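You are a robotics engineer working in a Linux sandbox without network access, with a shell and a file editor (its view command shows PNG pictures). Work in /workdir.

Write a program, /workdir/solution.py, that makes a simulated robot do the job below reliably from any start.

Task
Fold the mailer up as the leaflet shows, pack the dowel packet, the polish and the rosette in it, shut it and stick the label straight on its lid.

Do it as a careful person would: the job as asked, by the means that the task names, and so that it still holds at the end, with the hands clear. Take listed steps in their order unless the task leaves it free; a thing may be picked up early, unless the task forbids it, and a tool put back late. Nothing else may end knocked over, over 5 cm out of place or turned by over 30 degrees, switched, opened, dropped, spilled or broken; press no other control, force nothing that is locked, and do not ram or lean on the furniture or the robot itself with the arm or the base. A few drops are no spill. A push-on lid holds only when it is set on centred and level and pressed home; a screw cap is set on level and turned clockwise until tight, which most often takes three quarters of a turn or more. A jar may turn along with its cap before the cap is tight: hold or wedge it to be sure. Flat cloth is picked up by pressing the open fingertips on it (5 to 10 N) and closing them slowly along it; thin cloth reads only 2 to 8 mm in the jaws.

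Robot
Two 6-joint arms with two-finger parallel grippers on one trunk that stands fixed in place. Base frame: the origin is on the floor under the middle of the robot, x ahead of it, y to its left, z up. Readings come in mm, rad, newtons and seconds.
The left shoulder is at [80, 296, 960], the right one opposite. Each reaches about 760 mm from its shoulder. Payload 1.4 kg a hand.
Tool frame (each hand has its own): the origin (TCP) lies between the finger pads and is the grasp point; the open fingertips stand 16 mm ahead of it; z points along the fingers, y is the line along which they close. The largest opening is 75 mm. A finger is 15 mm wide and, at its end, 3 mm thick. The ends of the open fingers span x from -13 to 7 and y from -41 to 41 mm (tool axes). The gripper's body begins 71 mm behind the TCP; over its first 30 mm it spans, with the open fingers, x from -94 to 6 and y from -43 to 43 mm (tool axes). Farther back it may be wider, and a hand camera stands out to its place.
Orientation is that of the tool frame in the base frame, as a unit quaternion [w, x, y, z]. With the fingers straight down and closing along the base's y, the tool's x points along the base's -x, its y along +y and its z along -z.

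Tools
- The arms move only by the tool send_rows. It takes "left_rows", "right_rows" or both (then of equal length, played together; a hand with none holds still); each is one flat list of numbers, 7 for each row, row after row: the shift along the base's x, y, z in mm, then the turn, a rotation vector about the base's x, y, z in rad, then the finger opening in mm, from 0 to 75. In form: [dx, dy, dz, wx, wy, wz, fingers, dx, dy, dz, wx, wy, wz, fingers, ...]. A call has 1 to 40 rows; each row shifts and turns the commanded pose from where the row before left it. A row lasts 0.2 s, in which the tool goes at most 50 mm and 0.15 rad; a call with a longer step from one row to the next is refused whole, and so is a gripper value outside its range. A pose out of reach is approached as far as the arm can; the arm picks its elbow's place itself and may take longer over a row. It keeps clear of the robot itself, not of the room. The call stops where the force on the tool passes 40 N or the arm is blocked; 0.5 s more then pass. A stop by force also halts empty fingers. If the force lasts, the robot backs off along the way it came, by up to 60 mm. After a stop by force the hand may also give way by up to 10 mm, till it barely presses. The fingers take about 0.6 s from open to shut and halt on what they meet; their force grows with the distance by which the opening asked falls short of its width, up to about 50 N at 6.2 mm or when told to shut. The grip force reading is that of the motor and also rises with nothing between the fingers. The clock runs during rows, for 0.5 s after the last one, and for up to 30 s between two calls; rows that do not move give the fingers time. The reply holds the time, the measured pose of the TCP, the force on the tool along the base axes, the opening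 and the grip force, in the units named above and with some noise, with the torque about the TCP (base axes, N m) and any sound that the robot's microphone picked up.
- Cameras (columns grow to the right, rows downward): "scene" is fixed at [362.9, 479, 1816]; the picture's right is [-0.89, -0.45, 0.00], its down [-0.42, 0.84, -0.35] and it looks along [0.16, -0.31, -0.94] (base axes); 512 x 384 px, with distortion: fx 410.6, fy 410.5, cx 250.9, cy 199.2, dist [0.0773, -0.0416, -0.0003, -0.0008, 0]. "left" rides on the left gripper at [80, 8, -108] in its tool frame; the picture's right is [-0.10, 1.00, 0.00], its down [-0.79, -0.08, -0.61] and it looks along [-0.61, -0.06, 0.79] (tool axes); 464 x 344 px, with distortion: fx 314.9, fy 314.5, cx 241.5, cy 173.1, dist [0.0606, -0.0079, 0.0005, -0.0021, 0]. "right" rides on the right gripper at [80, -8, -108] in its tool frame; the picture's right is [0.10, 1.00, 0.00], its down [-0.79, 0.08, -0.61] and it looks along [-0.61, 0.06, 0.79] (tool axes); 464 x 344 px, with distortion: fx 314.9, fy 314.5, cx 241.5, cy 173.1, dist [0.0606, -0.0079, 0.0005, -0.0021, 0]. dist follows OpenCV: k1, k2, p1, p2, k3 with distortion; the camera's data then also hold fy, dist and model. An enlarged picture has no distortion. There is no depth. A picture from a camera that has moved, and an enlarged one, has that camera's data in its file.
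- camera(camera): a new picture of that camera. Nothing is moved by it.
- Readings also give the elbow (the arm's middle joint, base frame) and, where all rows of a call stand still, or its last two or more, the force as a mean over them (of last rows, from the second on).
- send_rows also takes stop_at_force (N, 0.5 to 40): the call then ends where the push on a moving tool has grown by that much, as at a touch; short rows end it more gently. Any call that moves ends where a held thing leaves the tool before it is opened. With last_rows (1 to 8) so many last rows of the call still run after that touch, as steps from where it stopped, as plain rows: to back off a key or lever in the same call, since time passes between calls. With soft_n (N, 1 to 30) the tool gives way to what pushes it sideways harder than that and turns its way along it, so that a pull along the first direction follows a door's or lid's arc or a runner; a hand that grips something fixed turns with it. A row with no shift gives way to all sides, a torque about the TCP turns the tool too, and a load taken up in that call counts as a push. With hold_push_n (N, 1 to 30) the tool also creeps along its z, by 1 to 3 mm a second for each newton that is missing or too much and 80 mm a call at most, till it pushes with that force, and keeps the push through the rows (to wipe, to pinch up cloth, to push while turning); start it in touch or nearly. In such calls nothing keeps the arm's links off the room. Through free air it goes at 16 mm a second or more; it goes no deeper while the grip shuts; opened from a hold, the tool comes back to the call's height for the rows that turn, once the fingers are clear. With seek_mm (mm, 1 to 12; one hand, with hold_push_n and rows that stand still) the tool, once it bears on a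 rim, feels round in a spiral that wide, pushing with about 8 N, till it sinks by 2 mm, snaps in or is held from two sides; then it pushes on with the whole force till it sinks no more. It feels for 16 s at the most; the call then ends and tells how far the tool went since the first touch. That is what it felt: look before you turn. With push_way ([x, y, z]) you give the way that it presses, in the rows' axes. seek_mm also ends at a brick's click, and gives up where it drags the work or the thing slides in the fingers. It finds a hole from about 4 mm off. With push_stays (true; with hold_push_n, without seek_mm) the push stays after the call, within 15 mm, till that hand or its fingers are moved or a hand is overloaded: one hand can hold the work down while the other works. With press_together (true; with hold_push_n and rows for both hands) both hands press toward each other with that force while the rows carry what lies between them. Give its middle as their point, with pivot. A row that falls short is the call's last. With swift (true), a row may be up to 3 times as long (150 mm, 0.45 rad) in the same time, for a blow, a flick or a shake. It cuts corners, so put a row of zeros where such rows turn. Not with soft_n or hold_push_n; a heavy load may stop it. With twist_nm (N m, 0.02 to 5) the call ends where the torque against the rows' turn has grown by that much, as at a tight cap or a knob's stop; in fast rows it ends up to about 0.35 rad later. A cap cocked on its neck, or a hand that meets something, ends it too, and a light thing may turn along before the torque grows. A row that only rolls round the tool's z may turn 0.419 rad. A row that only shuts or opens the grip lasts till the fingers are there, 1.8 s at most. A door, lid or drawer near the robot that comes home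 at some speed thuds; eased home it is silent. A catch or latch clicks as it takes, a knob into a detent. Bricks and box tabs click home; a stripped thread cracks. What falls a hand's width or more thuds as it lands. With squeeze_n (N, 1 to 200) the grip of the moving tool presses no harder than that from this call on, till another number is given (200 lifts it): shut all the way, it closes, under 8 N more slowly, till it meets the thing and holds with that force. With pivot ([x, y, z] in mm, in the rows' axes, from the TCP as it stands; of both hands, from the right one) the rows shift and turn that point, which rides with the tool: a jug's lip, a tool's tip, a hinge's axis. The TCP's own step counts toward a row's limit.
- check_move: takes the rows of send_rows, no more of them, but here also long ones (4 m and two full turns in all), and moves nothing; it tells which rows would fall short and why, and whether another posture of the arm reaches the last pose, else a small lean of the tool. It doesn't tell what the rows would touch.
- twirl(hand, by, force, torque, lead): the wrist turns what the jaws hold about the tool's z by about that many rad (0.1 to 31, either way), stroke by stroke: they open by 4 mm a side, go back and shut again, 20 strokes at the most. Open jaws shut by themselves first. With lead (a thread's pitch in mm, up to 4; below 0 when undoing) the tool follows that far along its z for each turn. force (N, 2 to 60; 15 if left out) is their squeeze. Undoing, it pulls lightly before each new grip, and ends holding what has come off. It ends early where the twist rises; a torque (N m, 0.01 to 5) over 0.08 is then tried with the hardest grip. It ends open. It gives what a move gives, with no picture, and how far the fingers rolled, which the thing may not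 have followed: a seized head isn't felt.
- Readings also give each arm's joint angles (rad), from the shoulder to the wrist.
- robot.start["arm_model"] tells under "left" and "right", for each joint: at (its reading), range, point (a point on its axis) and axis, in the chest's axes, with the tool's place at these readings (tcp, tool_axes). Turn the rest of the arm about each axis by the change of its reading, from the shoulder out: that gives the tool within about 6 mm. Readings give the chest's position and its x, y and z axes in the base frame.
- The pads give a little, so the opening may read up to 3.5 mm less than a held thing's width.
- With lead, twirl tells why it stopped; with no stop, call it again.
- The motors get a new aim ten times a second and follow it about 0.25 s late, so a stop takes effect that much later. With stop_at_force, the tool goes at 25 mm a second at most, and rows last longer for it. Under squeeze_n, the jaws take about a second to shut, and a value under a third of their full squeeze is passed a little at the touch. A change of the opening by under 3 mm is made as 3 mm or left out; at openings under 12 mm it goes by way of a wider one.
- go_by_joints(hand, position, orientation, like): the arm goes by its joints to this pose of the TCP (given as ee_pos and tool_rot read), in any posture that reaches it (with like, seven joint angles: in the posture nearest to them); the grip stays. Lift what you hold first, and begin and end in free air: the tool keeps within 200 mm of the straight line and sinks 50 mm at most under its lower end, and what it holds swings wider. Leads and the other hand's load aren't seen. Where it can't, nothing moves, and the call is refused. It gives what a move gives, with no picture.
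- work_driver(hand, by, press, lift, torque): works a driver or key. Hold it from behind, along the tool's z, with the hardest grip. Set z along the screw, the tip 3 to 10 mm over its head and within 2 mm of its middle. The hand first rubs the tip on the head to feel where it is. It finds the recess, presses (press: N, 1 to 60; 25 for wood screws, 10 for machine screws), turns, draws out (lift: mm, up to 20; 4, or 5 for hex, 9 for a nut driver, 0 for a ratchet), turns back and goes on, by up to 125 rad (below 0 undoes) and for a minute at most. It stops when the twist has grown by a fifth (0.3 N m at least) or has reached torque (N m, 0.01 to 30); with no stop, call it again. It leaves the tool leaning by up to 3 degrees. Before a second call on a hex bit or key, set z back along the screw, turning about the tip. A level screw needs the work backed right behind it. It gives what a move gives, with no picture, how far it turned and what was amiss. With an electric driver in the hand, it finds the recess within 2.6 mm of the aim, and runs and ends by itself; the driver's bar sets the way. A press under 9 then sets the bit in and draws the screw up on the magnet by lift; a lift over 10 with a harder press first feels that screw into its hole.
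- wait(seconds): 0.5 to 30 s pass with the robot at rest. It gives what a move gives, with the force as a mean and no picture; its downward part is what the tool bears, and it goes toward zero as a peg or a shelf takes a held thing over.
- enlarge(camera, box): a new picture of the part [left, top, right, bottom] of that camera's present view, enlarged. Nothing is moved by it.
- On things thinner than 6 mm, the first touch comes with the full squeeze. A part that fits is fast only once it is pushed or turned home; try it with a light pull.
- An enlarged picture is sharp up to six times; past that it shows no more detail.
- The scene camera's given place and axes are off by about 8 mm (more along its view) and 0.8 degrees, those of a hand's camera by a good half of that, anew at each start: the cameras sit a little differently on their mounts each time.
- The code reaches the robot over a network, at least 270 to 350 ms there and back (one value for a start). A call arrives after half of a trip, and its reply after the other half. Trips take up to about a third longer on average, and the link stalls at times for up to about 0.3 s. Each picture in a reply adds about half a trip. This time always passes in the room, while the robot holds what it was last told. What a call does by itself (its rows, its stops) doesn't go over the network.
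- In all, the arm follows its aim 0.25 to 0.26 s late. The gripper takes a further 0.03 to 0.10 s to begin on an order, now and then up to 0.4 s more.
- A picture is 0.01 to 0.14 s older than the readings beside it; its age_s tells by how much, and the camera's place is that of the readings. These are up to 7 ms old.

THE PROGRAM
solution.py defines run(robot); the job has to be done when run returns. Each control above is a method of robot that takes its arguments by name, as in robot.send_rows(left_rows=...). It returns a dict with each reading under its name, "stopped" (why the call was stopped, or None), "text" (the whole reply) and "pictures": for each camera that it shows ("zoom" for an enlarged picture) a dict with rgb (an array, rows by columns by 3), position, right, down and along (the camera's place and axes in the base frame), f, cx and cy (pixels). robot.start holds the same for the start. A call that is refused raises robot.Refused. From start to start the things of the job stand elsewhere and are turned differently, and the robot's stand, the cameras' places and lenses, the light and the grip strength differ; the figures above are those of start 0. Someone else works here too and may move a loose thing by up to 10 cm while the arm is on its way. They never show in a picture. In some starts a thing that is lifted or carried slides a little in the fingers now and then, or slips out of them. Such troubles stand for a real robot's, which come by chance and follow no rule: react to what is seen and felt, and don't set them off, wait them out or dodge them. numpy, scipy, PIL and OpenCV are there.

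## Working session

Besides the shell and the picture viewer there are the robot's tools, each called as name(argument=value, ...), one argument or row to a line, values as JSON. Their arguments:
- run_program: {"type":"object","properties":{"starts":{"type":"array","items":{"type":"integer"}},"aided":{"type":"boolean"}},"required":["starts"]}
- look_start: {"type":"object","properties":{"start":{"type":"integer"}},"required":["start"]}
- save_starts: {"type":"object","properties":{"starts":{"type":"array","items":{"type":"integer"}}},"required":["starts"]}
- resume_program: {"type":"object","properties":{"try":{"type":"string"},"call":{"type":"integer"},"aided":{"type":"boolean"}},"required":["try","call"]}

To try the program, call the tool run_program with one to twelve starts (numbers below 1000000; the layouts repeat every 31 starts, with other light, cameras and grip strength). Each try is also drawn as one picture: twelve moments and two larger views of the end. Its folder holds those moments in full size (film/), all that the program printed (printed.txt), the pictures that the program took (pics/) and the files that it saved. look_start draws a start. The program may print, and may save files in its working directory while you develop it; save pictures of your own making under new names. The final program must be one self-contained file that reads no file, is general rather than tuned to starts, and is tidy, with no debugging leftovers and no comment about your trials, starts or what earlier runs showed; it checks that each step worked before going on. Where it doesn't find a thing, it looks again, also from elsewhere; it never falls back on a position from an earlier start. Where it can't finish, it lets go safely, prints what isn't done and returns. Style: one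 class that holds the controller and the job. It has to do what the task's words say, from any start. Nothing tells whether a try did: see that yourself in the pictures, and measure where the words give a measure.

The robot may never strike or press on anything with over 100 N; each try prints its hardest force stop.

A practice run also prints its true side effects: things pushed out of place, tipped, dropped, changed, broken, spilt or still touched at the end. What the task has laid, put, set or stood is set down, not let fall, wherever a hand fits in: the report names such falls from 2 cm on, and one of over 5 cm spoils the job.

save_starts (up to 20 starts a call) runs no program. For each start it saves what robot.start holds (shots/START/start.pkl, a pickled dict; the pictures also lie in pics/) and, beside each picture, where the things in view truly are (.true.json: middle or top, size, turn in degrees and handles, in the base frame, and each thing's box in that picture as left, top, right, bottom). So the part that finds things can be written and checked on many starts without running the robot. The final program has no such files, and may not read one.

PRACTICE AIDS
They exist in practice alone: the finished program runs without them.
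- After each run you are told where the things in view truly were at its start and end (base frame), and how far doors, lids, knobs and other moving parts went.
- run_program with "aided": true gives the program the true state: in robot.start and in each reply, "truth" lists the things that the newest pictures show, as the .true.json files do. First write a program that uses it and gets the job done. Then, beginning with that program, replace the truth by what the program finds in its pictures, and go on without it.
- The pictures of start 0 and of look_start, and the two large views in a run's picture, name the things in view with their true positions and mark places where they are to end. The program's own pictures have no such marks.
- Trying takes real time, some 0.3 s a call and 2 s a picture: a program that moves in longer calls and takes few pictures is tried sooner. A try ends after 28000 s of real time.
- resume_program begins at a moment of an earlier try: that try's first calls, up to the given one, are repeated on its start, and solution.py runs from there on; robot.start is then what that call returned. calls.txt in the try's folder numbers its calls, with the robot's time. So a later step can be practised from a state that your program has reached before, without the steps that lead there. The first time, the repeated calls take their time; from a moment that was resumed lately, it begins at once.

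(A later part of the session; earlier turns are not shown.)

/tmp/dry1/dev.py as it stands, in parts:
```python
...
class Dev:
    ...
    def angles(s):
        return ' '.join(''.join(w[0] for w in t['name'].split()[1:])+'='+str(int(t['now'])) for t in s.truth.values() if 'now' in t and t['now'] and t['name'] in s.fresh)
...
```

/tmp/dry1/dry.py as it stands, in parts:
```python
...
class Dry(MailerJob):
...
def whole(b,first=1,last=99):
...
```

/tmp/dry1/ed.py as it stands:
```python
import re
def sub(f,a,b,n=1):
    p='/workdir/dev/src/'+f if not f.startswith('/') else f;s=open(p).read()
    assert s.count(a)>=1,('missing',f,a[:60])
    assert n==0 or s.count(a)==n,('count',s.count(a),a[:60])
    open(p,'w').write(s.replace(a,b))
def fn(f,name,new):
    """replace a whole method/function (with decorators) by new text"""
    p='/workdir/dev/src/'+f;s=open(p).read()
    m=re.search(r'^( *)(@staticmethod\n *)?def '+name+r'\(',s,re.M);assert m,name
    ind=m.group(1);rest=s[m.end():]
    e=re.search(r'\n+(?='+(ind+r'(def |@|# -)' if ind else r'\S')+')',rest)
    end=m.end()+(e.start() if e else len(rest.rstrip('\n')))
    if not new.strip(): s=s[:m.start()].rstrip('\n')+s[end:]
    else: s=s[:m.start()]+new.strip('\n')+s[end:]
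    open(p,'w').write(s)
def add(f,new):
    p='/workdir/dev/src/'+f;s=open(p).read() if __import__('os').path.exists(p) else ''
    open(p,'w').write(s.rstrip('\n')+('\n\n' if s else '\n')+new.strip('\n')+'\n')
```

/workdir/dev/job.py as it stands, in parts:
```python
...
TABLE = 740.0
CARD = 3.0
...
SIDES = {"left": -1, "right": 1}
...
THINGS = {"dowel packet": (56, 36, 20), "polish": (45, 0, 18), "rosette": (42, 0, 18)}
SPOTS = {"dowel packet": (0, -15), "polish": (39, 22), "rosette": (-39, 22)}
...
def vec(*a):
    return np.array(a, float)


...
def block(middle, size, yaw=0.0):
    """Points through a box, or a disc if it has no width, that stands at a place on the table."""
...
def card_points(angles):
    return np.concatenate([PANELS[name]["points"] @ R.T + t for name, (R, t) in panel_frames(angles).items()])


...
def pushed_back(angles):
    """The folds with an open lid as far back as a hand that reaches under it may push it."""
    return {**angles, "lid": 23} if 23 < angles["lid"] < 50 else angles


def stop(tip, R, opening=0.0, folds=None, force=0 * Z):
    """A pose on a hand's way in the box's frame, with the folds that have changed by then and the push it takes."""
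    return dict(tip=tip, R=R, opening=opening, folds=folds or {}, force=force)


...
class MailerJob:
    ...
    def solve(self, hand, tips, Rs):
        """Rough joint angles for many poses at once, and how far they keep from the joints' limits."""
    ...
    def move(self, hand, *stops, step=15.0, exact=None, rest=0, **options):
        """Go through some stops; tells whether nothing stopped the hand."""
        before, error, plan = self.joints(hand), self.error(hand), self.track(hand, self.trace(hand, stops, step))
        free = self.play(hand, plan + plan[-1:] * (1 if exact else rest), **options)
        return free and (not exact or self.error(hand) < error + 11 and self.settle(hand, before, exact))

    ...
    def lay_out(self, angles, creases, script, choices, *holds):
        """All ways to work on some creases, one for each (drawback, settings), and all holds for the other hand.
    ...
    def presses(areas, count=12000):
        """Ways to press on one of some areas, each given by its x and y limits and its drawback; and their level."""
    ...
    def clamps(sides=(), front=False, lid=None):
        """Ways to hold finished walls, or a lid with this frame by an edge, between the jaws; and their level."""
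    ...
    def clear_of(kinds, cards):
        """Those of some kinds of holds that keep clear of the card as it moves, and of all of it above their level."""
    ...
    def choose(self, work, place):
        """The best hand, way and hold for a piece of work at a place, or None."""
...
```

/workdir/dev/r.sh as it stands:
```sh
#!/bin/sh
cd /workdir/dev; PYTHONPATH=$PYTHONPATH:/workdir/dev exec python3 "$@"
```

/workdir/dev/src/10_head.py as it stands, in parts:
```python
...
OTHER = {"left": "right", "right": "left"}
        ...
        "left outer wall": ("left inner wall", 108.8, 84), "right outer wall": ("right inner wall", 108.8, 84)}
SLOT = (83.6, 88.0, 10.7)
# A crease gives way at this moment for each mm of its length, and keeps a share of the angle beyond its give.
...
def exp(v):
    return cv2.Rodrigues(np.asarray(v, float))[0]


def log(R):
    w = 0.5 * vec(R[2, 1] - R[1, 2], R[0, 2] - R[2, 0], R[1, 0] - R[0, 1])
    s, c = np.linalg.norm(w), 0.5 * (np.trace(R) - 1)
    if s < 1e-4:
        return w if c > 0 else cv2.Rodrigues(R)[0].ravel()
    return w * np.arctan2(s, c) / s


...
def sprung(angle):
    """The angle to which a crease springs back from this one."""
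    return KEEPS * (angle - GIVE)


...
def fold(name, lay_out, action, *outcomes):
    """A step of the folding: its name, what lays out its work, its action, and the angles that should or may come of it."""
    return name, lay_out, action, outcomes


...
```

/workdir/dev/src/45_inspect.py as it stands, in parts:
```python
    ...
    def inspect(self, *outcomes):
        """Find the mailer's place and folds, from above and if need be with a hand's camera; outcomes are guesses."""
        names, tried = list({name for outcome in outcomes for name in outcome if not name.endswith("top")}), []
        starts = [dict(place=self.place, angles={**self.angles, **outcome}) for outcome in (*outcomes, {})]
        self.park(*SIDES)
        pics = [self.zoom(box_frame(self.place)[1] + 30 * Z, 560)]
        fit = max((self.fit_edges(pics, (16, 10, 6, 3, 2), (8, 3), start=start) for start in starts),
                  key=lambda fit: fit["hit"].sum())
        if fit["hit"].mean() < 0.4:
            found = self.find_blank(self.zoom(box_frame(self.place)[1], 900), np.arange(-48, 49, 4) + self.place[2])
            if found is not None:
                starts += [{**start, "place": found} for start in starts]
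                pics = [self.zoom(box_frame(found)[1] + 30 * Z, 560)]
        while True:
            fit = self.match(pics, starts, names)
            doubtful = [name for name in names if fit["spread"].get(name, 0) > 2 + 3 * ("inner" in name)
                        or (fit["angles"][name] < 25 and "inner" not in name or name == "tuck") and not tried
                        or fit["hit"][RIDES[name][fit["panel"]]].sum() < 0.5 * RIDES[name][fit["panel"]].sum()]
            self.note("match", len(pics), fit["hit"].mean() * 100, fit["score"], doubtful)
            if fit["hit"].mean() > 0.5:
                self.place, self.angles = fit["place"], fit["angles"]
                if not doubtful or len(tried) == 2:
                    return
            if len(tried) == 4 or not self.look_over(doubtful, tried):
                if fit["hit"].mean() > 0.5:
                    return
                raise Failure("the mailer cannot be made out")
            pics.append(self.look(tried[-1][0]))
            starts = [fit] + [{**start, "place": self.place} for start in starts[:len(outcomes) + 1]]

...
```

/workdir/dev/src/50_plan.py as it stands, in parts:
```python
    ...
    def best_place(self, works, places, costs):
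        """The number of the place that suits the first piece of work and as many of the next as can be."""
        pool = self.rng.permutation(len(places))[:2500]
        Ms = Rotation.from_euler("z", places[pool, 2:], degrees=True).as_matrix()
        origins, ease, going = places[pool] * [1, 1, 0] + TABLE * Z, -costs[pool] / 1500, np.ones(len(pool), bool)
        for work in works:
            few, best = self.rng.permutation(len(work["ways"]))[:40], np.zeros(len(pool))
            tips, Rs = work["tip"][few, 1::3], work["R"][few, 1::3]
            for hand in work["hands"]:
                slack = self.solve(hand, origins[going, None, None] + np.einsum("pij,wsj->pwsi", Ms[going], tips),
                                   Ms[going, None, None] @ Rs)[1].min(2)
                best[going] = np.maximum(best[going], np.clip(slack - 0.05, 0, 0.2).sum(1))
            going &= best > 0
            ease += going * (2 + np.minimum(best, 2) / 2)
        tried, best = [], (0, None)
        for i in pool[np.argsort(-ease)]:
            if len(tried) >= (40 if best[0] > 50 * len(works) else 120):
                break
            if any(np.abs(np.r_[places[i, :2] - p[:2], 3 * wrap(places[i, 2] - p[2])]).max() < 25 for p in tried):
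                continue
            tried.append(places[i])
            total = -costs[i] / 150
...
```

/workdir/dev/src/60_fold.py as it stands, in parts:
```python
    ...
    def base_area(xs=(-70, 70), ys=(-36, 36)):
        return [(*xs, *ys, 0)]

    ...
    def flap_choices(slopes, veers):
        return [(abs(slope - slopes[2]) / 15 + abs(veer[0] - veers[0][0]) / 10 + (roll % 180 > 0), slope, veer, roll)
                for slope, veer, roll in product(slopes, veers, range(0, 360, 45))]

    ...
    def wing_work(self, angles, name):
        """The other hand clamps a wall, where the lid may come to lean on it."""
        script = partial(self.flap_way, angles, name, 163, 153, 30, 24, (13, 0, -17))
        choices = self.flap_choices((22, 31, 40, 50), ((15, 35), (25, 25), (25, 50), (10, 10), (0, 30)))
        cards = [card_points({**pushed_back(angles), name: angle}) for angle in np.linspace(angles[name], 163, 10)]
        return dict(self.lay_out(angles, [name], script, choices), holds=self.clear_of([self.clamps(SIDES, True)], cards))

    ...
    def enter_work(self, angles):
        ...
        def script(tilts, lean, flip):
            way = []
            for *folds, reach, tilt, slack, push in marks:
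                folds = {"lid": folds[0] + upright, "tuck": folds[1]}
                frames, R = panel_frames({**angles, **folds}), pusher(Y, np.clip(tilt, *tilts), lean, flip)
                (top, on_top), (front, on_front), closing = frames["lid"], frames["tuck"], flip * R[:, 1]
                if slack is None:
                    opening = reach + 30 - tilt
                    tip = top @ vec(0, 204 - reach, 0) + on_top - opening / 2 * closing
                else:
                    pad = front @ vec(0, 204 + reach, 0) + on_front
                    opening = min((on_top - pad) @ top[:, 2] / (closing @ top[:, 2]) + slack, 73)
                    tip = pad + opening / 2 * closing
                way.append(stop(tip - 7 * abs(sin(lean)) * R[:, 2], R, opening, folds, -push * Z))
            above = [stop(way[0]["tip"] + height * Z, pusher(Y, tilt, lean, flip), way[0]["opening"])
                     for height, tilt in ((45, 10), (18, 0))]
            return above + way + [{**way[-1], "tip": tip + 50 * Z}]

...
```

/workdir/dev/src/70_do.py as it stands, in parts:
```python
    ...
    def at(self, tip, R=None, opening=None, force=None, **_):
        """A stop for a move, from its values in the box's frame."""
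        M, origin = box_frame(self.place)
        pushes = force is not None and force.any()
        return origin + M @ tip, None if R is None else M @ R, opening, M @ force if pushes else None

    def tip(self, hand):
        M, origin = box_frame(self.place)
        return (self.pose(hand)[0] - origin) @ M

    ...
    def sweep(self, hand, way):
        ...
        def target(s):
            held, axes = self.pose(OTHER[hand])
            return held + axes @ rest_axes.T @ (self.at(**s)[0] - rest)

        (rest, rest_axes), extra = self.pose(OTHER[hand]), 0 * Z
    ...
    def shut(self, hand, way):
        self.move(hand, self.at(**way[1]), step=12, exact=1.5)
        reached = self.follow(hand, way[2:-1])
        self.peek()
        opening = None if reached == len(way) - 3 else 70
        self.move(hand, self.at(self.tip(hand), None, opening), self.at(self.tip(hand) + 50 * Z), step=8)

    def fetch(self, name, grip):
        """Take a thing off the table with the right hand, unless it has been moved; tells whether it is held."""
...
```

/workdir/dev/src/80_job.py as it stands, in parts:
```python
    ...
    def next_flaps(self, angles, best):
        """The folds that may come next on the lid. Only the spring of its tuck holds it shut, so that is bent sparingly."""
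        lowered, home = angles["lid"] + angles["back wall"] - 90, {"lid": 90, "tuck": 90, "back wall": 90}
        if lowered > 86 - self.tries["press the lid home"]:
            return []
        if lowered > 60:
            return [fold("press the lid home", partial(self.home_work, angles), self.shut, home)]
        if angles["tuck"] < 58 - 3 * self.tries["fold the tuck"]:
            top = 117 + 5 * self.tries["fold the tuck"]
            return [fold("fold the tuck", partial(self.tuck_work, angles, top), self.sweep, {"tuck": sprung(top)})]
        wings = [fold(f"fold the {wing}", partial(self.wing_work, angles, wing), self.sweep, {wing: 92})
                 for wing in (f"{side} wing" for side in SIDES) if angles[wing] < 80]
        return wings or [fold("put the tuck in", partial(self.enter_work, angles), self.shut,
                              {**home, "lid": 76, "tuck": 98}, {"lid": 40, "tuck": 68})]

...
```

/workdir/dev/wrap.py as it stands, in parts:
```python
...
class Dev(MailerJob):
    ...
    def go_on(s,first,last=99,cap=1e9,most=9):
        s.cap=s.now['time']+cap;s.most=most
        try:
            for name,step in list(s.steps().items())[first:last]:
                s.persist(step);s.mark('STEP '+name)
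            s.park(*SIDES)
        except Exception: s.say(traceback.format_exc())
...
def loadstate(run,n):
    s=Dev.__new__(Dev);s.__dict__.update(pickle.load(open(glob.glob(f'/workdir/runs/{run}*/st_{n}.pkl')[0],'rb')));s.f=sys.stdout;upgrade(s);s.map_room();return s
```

```bash
cd /workdir/dev; cat > /tmp/e1.py <<'EOF'
from ed import *
fn('60_fold.py','wing_work','''    def wing_work(self, angles, name):
        """The fingers come from the front and begin on the wing's edge, for the lid yields first to a push nearer in."""
        script = partial(self.flap_way, angles, name, 163, 149, 31, 26, (10, 0, -17))
        choices = self.flap_choices((15, 23, 31, 42), ((42, 42), (42, 25), (52, 52), (35, 55), (32, 32)))
        cards = [np.concatenate([card_points({**pushed_back(angles), name: angle}), *self.packed.values()])
                 for angle in np.linspace(angles[name], 163, 10)]
        holds = self.clear_of([self.clamps(SIDES, True), self.presses(self.base_area((-75, 75), (-38, 10)))], cards)
        return dict(self.lay_out(angles, [name], script, choices), holds=holds)
''')
EOF
./r.sh /tmp/e1.py; sh build.sh; cat > /tmp/t2.py <<'EOF'
from dry import *
b=Dry(loadstate('082',1026),quiet=False);b.tries.clear()
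b.packed={n:block(SPOTS[n],THINGS[n],0)+(CARD-TABLE)*Z for n in THINGS}
for lid in (12,17,21,25):
  for wing,other in (('right wing','left wing'),('left wing','right wing')):
   for lw in (0,92):
    a={**b.angles,'lid':lid,'tuck':62,other:lw,wing:0}
    w=b.wing_work(a,wing);h=w['holds']
    out=[]
    for place in (b.place,vec(400,0,-90),vec(450,0,-90),vec(420,60,-110),vec(420,-60,-70)):
        p=b.choose(w,place);out.append(p and (round(p['score']),round(p['press'])))
    print(lid,wing,lw,Counter(h['opening'][:,0].tolist()),out)
EOF
./r.sh /tmp/t2.py
```

```text
12 right wing 0 Counter({26.0: 143}) [(12, 0), (3, 0), (11, 0), (12, 0), (10, 0)]
12 right wing 92 Counter({26.0: 118}) [(11, 0), (3, 0), (11, 0), (11, 0), (10, 0)]
12 left wing 0 Counter({26.0: 143}) [(10, 0), (3, 0), (11, 0), (10, 0), (12, 0)]
12 left wing 92 Counter({26.0: 118}) [(10, 0), (3, 0), (11, 0), (10, 0), (11, 0)]
17 right wing 0 Counter({26.0: 92}) [(11, 0), None, (3, 0), (11, 0), (13, 0)]
17 right wing 92 Counter({26.0: 72}) [(0, 0), None, (3, 0), (3, 0), (13, 0)]
17 left wing 0 Counter({26.0: 92}) [(13, 0), None, (3, 0), (13, 0), (11, 0)]
17 left wing 92 Counter({26.0: 72}) [(13, 0), None, (3, 0), (13, 0), (3, 0)]
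21 right wing 0 Counter({26.0: 57}) [(7, 0), None, None, (7, 0), (13, 0)]
21 right wing 92 Counter({26.0: 42}) [None, None, None, None, (13, 0)]
21 left wing 0 Counter({26.0: 57}) [(13, 0), None, None, (13, 0), (7, 0)]
21 left wing 92 Counter({26.0: 42}) [(13, 0), None, None, (13, 0), None]
25 right wing 0 Counter({26.0: 39}) [(4, 0), None, None, (4, 0), (11, 0)]
25 right wing 92 Counter({26.0: 26}) [None, None, None, None, (11, 0)]
25 left wing 0 Counter({26.0: 39}) [(11, 0), None, None, (11, 0), (4, 0)]
25 left wing 92 Counter({26.0: 26}) [(11, 0), None, None, (11, 0), None]
```

```bash
cd /workdir/dev; cat > /tmp/e1.py <<'EOF'
from ed import *
fn('60_fold.py','wing_work','''    def wing_work(self, angles, name):
        """The fingers come from the front and begin on the wing's edge, for the lid yields first to a push nearer in."""
        script = partial(self.flap_way, angles, name, 163, 149, 31, 26, (10, 0, -17))
        choices = self.flap_choices((15, 23, 31, 42), ((42, 42), (42, 25), (52, 52), (35, 55), (32, 32)))
        cards = [card_points({**pushed_back(angles), name: angle}) for angle in np.linspace(angles[name], 163, 10)]
        return dict(self.lay_out(angles, [name], script, choices), holds=self.clear_of([self.clamps(SIDES, True)], cards))
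''')
sub('70_do.py','''            return held + axes @ rest_axes.T @ (self.at(**s)[0] - rest)
''','''            return rest + (held - rest) * [1, 1, 0] + exp(log(axes @ rest_axes.T) * Z) @ (self.at(**s)[0] - rest)
''')
sub('45_inspect.py','''or name == "tuck") and not tried''','''or name in LID_FLAPS) and not tried''')
sub('10_head.py','''SLOT = (''','''LID_FLAPS = ("tuck", "left wing", "right wing")
SLOT = (''')
sub('80_job.py','''        if angles["tuck"] < 58 - 3 * self.tries["fold the tuck"]:
            top = 117 + 5 * self.tries["fold the tuck"]
            return [fold("fold the tuck", partial(self.tuck_work, angles, top), self.sweep, {"tuck": sprung(top)})]
        wings = [fold(f"fold the {wing}", partial(self.wing_work, angles, wing), self.sweep, {wing: 92})
                 for wing in (f"{side} wing" for side in SIDES) if angles[wing] < 80]
''','''        if angles["tuck"] < 56 - 2 * self.tries["fold the tuck"] and min(angles[wing] for wing in LID_FLAPS[1:]) < 30:
            top = 122 + 4 * self.tries["fold the tuck"]
            return [fold("fold the tuck", partial(self.tuck_work, angles, top), self.sweep, {"tuck": 64})]
        wings = [fold(f"fold the {wing}", partial(self.wing_work, angles, wing), self.sweep, {wing: 92})
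                 for wing in LID_FLAPS[1:] if angles[wing] < 80]
''')
sub('50_plan.py','''        pool = self.rng.permutation(len(places))[:2500]
''','''        def reach(hand, options):
            few = self.rng.permutation(len(options["tip"]))[:40]
            tips = origins[going, None, None] + np.einsum("pij,wsj->pwsi", Ms[going], options["tip"][few, 1::3])
            slack = self.solve(hand, tips, Ms[going, None, None] @ options["R"][few, 1::3])[1].min(2)
            return np.clip(slack - 0.05, 0, 0.2).sum(1)

        pool = self.rng.permutation(len(places))[:2500]
''')
sub('50_plan.py','''            few, best = self.rng.permutation(len(work["ways"]))[:40], np.zeros(len(pool))
            tips, Rs = work["tip"][few, 1::3], work["R"][few, 1::3]
            for hand in work["hands"]:
                slack = self.solve(hand, origins[going, None, None] + np.einsum("pij,wsj->pwsi", Ms[going], tips),
                                   Ms[going, None, None] @ Rs)[1].min(2)
                best[going] = np.maximum(best[going], np.clip(slack - 0.05, 0, 0.2).sum(1))
''','''            best = np.zeros(len(pool))
            best[going] = np.max([np.minimum(reach(hand, work), 2 * reach(OTHER[hand], work["holds"]) if work["holds"] else 2)
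                                  for hand in work["hands"]], 0)
''')
sub('50_plan.py','''            ease += going * (2 + np.minimum(best, 2) / 2)''','''            ease += going * (2 + np.minimum(best, 2) / 2)''')
EOF
./r.sh /tmp/e1.py; sh build.sh; cat > /tmp/t2.py <<'EOF'
from dry import *
b=Dry(loadstate('082',1026),quiet=False);b.tries.clear()
b.angles['left wing']=88
whole(b,5,6)
b=Dry(loadstate('082',969),quiet=False);b.tries.clear();b.tries['fold the tuck']=1
w=b.wing_work(b.angles,'left wing');p=b.choose(w,b.place);print(p['settings'])
for s in p['way']: print(s['tip'].round(1),s['R'][:,2].round(2),{k:round(v) for k,v in s['folds'].items()},s['force'].round(1))
whole(b,5,6)
EOF
./r.sh /tmp/t2.py
```

```text
    best 213.6 3 99
    target [386.9, 134.6, -57.0] ('left', 4, array([371.87832488, 134.64590365, -79.48869298]))
    target [386.9, 134.6, -57.0] ('left', 4, array([386.87778857, 134.64548775, -56.98869298]))
    fold fold the right wing 10.3
    plan right (1.0, 31, (42, 42), 90) 10.3 [-89.7, 6.0, 42.0] [0.0, 0.4, -0.9] [1.0, 0.0, 0.0] 26.0 0.0
  ftrw:r 10    fold put the tuck in 13.3
    plan left (1.6666666666666667, (-7, 30), 0, 1) 13.3
 FAIL the left arm finds no free way Traceback (most recent call last):
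  File "/workdir/dev/dry.py", line 48, in whole
    more=step()
  File "/workdir/dev/job.py", line 2395, in shut_once
    return self.fold_once(self.next_flaps)
           ~~~~~~~~~~~~~~^^^^^^^^^^^^^^^^^
  File "/workdir/dev/job.py", line 2378, in fold_once
    self.carry_out(plan, action)
    ~~~~~~~~~~~~~~^^^^^^^^^^^^^^
  File "/workdir/dev/dry.py", line 40, in carry_out
    s.lines.append(f"{plan['hand'][0]} {plan['score']:.0f}");super().carry_out(plan,action)
                                                             ~~~~~~~~~~~~~~~~~^^^^^^^^^^^^^
  File "/workdir/dev/job.py", line 2209, in carry_out
    self.park(hand)
    ~~~~~~~~~^^^^^^
  File "/workdir/dev/job.py", line 826, in park
    self.go(hand, self.chain[hand]["foot"] + 270 * out, turn(Z, heading(out)) @ DOWN)
    ~~~~~~~^^^^^^^^^^^^^^^^^^^^^^^^^^^^^^^^^^^^^^^^^^^^^^^^^^^^^^^^^^^^^^^^^^^^^^^^^^
  File "/workdir/dev/job.py", line 820, in go
    self.travel(hand, self.inverse(hand, tip, R), opening, load)
    ~~~~~~~~~~~^^^^^^^^^^^^^^^^^^^^^^^^^^^^^^^^^^^^^^^^^^^^^^^^^
  File "/workdir/dev/job.py", line 810, in travel
    route = self.free_route(hand, goal, opening, load, margin)
  File "/workdir/dev/job.py", line 804, in free_route
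    raise Failure(f"the {hand} arm finds no free way")
job.Failure: the left arm finds no free way
  | 175s cpu 26
(1.0, 31, (42, 42), 90)
[-147.5   37.1  130.8] [ 0.64  0.57 -0.52] {} [0. 0. 0.]
[-112.5   68.6  102.5] [ 0.64  0.57 -0.52] {} [0. 0. 0.]
[-112.5   58.6  102.5] [ 0.64  0.57 -0.52] {'left wing': 0, 'lid': 16} [ 0.  -0.1 -0. ]
[-114.6   34.2   95.2] [ 0.64  0.57 -0.52] {'left wing': 18, 'lid': 26} [ 0.8 -2.2 -1.1]
[-111.7   24.1   90.8] [ 0.64  0.57 -0.52] {'left wing': 36, 'lid': 24} [ 1.5 -1.9 -0.8]
[-106.3   17.3   88.8] [ 0.64  0.57 -0.52] {'left wing': 54, 'lid': 21} [ 2.1 -1.4 -0.5]
[-98.2  12.3  88.2] [ 0.64  0.57 -0.52] {'left wing': 72, 'lid': 19} [ 2.5 -0.7 -0.2]
[-87.9  10.3  89. ] [ 0.64  0.57 -0.52] {'left wing': 91, 'lid': 16} [2.6 0.  0. ]
[-76.4  13.6  92.6] [ 0.64  0.57 -0.52] {'left wing': 109, 'lid': 11} [2.5 0.8 0.2]
[-65.3  21.5  96.3] [ 0.64  0.57 -0.52] {'left wing': 127, 'lid': 6} [2.1 1.6 0.1]
[-58.3  31.   98.9] [ 0.64  0.57 -0.52] {'left wing': 145, 'lid': 1} [1.5 2.1 0. ]
[-53.5  38.5  99.2] [ 0.64  0.57 -0.52] {'left wing': 163, 'lid': -1} [ 0.8  2.5 -0.1]
    fold fold the left wing 9.9
    plan left (1.0, 31, (42, 42), 90) 9.9 [89.7, -6.0, 42.0] [0.0, 0.4, -0.9] [1.0, 0.0, 0.0] 26.0 0.0
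  ftlw:l 10    fold fold the right wing 7.9
    plan right (1.0, 31, (42, 42), 90) 7.9 [-89.7, -12.0, 42.0] [0.0, 0.8, -0.6] [-1.0, 0.0, 0.0] 26.0 0.0
  ftrw:r 8    fold put the tuck in 9.9
    plan left (3.0, (-3, 30), 0, 1) 9.9
  ptti:l 10    fold press the lid home 15.0
    plan left (0.0, 0, 0, -1) 15.0
  ptlh:l 15 <stm>  | 227s cpu 4
```

```bash
cd /workdir/dev; cat > /tmp/e1.py <<'EOF'
from ed import *
sub('70_do.py','''self.at(self.tip(hand) + 50 * Z), step=8)

    def fetch''','''self.at(self.tip(hand) + 25 * Z), step=6)
        self.move(hand, self.at(**way[-1]), self.at(**way[0]))

    def fetch''')
sub('60_fold.py','''[{**way[-1], "tip": tip + 50 * Z}]''','''[stop(tip + 50 * Z, R, opening)]''')
EOF
./r.sh /tmp/e1.py; sh build.sh; ./r.sh /tmp/t2.py | grep -v '^\['; cat bgdry.sh
cat > /workdir/solution.py <<'EOF'
import sys; sys.path.insert(0,'/workdir/dev')
from wrap import *
def run(robot):
    b=Dev(robot,('082',969));b.tries.clear();b.now=robot.start;b.tries['fold the tuck']=1
    b.watched=('put the tuck in','press the lid home','fold the left wing');b.stop_before=('take the label',)
    b.go_on(5,6,cap=800,most=2)
EOF
sh bgdry.sh 4 7 10 12 14 15 16 17 18 19
```

```text
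    best 210.0 3 99
    target [386.9, 134.6, -57.0] ('left', 4, array([371.87832488, 134.64590365, -79.48869298]))
    target [386.9, 134.6, -57.0] ('left', 4, array([386.87778857, 134.64548775, -56.98869298]))
    fold fold the right wing 10.3
    plan right (1.0, 31, (42, 42), 90) 10.3 [-89.7, 6.0, 42.0] [0.0, 0.4, -0.9] [1.0, 0.0, 0.0] 26.0 0.0
  ftrw:r 10    fold put the tuck in 9.7
    plan left (0.0, (-12, 30), 0, 1) 9.7
  ptti:l 10    fold press the lid home 15.0
    plan left (0.0, 0, 0, 1) 15.0
  ptlh:l 15 <stm>  | 219s cpu 23
(1.0, 31, (42, 42), 90)
    fold fold the left wing 9.9
    plan left (1.0, 31, (42, 42), 90) 9.9 [89.7, -6.0, 42.0] [0.0, 0.4, -0.9] [1.0, 0.0, 0.0] 26.0 0.0
  ftlw:l 10    fold fold the right wing 7.9
    plan right (1.0, 31, (42, 42), 90) 7.9 [-89.7, -12.0, 42.0] [0.0, 0.8, -0.6] [-1.0, 0.0, 0.0] 26.0 0.0
  ftrw:r 8    fold put the tuck in 7.5
    plan left (1.6666666666666667, (-7, 30), 0, -1) 7.5
  ptti:l 8    fold press the lid home 15.0
    plan left (0.0, 0, 0, -1) 15.0
  ptlh:l 15 <stm>  | 228s cpu 3
#!/bin/sh
# background dry run on a copy
rm -rf /tmp/dry1; mkdir /tmp/dry1; cp /workdir/dev/*.py /tmp/dry1; cd /tmp/dry1
OMP_NUM_THREADS=1 OPENBLAS_NUM_THREADS=1 nohup nice -n 15 python3 dry.py "$@" > /tmp/dry1/out.txt 2>&1 &
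```

resume_program(
  try="082_start20",
  call=969,
  aided=true,
)

```text
start 20: the program ran to its end; ended at 3291 s after 188 calls; force stops 0; side effects: none; picture: runs/083_start20/film.png
truly, at the start (base frame, mm): mailer middle [453.0, 93.0, 741.0], turned -108.0 degrees; dowel packet middle [427.0, -198.0, 750.0], turned 113.0 degrees; mailer inside top [456.0, 92.0, 743.0], turned -108.0 degrees; polish middle [323.0, -365.0, 749.0], turned -75.0 degrees; rosette middle [418.0, -281.0, 749.0], turned 3.0 degrees; label middle [587.0, -159.0, 815.0], turned -59.0 degrees; mailer right front ear middle [346.0, 10.0, 741.0], turned to -0.0 degrees (shut 90.0, open 0.0); mailer front wall middle [378.0, 117.0, 741.0], turned to 0.0 degrees (shut 90.0, open 0.0); mailer right outer wall middle [416.0, -21.0, 741.0], turned to -0.0 degrees (shut 90.0, open 0.0); mailer right wall top middle [407.0, -49.0, 741.0], turned to -0.0 degrees (shut 90.0, open 0.0); mailer right inner wall middle [398.0, -77.0, 741.0], turned to 0.0 degrees (shut 90.0, open 0.0); mailer left front ear middle [413.0, 224.0, 741.0], turned to -0.0 degrees (shut 90.0, open 0.0); mailer right back ear middle [492.0, -37.0, 741.0], turned to 0.0 degrees (shut 90.0, open 0.0); mailer back wall middle [527.0, 70.0, 741.0], turned to -0.0 degrees (shut 90.0, open 0.0); mailer left outer wall middle [489.0, 208.0, 741.0], turned to -0.0 degrees (shut 90.0, open 0.0); label feeder middle [624.0, -137.0, 777.0], turned -59.0 degrees
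truly, at the end (base frame, mm): mailer middle [383.0, 111.0, 741.0], turned -101.0 degrees; dowel packet middle [427.0, -198.0, 750.0], turned 113.0 degrees; polish middle [323.0, -365.0, 749.0], turned -75.0 degrees; rosette middle [418.0, -281.0, 749.0], turned 3.0 degrees; label middle [587.0, -159.0, 815.0], turned -59.0 degrees; mailer tuck flap middle [342.0, 119.0, 849.0], turned to 75.7 degrees (shut 90.0, open 0.0); mailer right lid wing middle [368.0, 32.0, 814.0], turned to 93.1 degrees (shut 90.0, open 0.0); mailer lid middle [397.0, 109.0, 828.0], turned to 46.4 degrees (shut 90.0, open 0.0); mailer right wall top middle [367.0, 22.0, 795.0], turned to 79.7 degrees (shut 90.0, open 0.0); mailer right inner wall middle [367.0, 26.0, 770.0], turned to 99.4 degrees (shut 90.0, open 0.0); mailer right outer wall middle [366.0, 19.0, 768.0], turned to 89.6 degrees (shut 90.0, open 0.0); mailer back wall middle [433.0, 102.0, 768.0], turned to 91.3 degrees (shut 90.0, open 0.0); mailer front wall middle [333.0, 121.0, 768.0], turned to 90.6 degrees (shut 90.0, open 0.0); mailer left lid wing middle [399.0, 192.0, 814.0], turned to 88.9 degrees (shut 90.0, open 0.0); mailer left wall top middle [400.0, 200.0, 795.0], turned to 89.9 degrees (shut 90.0, open 0.0); mailer left inner wall middle [400.0, 196.0, 769.0], turned to 89.4 degrees (shut 90.0, open 0.0)
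truly, parts that move: mailer right front ear turns from 90 (shut) to 0 (open) degrees: -0 at the start, -0 to 89.5 on the way, 89.4 at the end; mailer front wall turns from 90 (shut) to 0 (open) degrees: 0 at the start, 0 to 90.8 on the way, 90.6 at the end; mailer right outer wall turns from 90 (shut) to 0 (open) degrees: -0 at the start, -0 to 90.5 on the way, 89.6 at the end; mailer right wall top turns from 90 (shut) to 0 (open) degrees: -0 at the start, -0 to 80.5 on the way, 79.7 at the end; mailer right inner wall turns from 90 (shut) to 0 (open) degrees: 0 at the start, 0 to 100.9 on the way, 99.4 at the end; mailer left front ear turns from 90 (shut) to 0 (open) degrees: -0 at the start, -0 to 90 on the way, 89.4 at the end; mailer right back ear turns from 90 (shut) to 0 (open) degrees: 0 at the start, 0 to 0 on the way, 0 at the end; mailer back wall turns from 90 (shut) to 0 (open) degrees: -0 at the start, -0 to 91.5 on the way, 91.3 at the end
```

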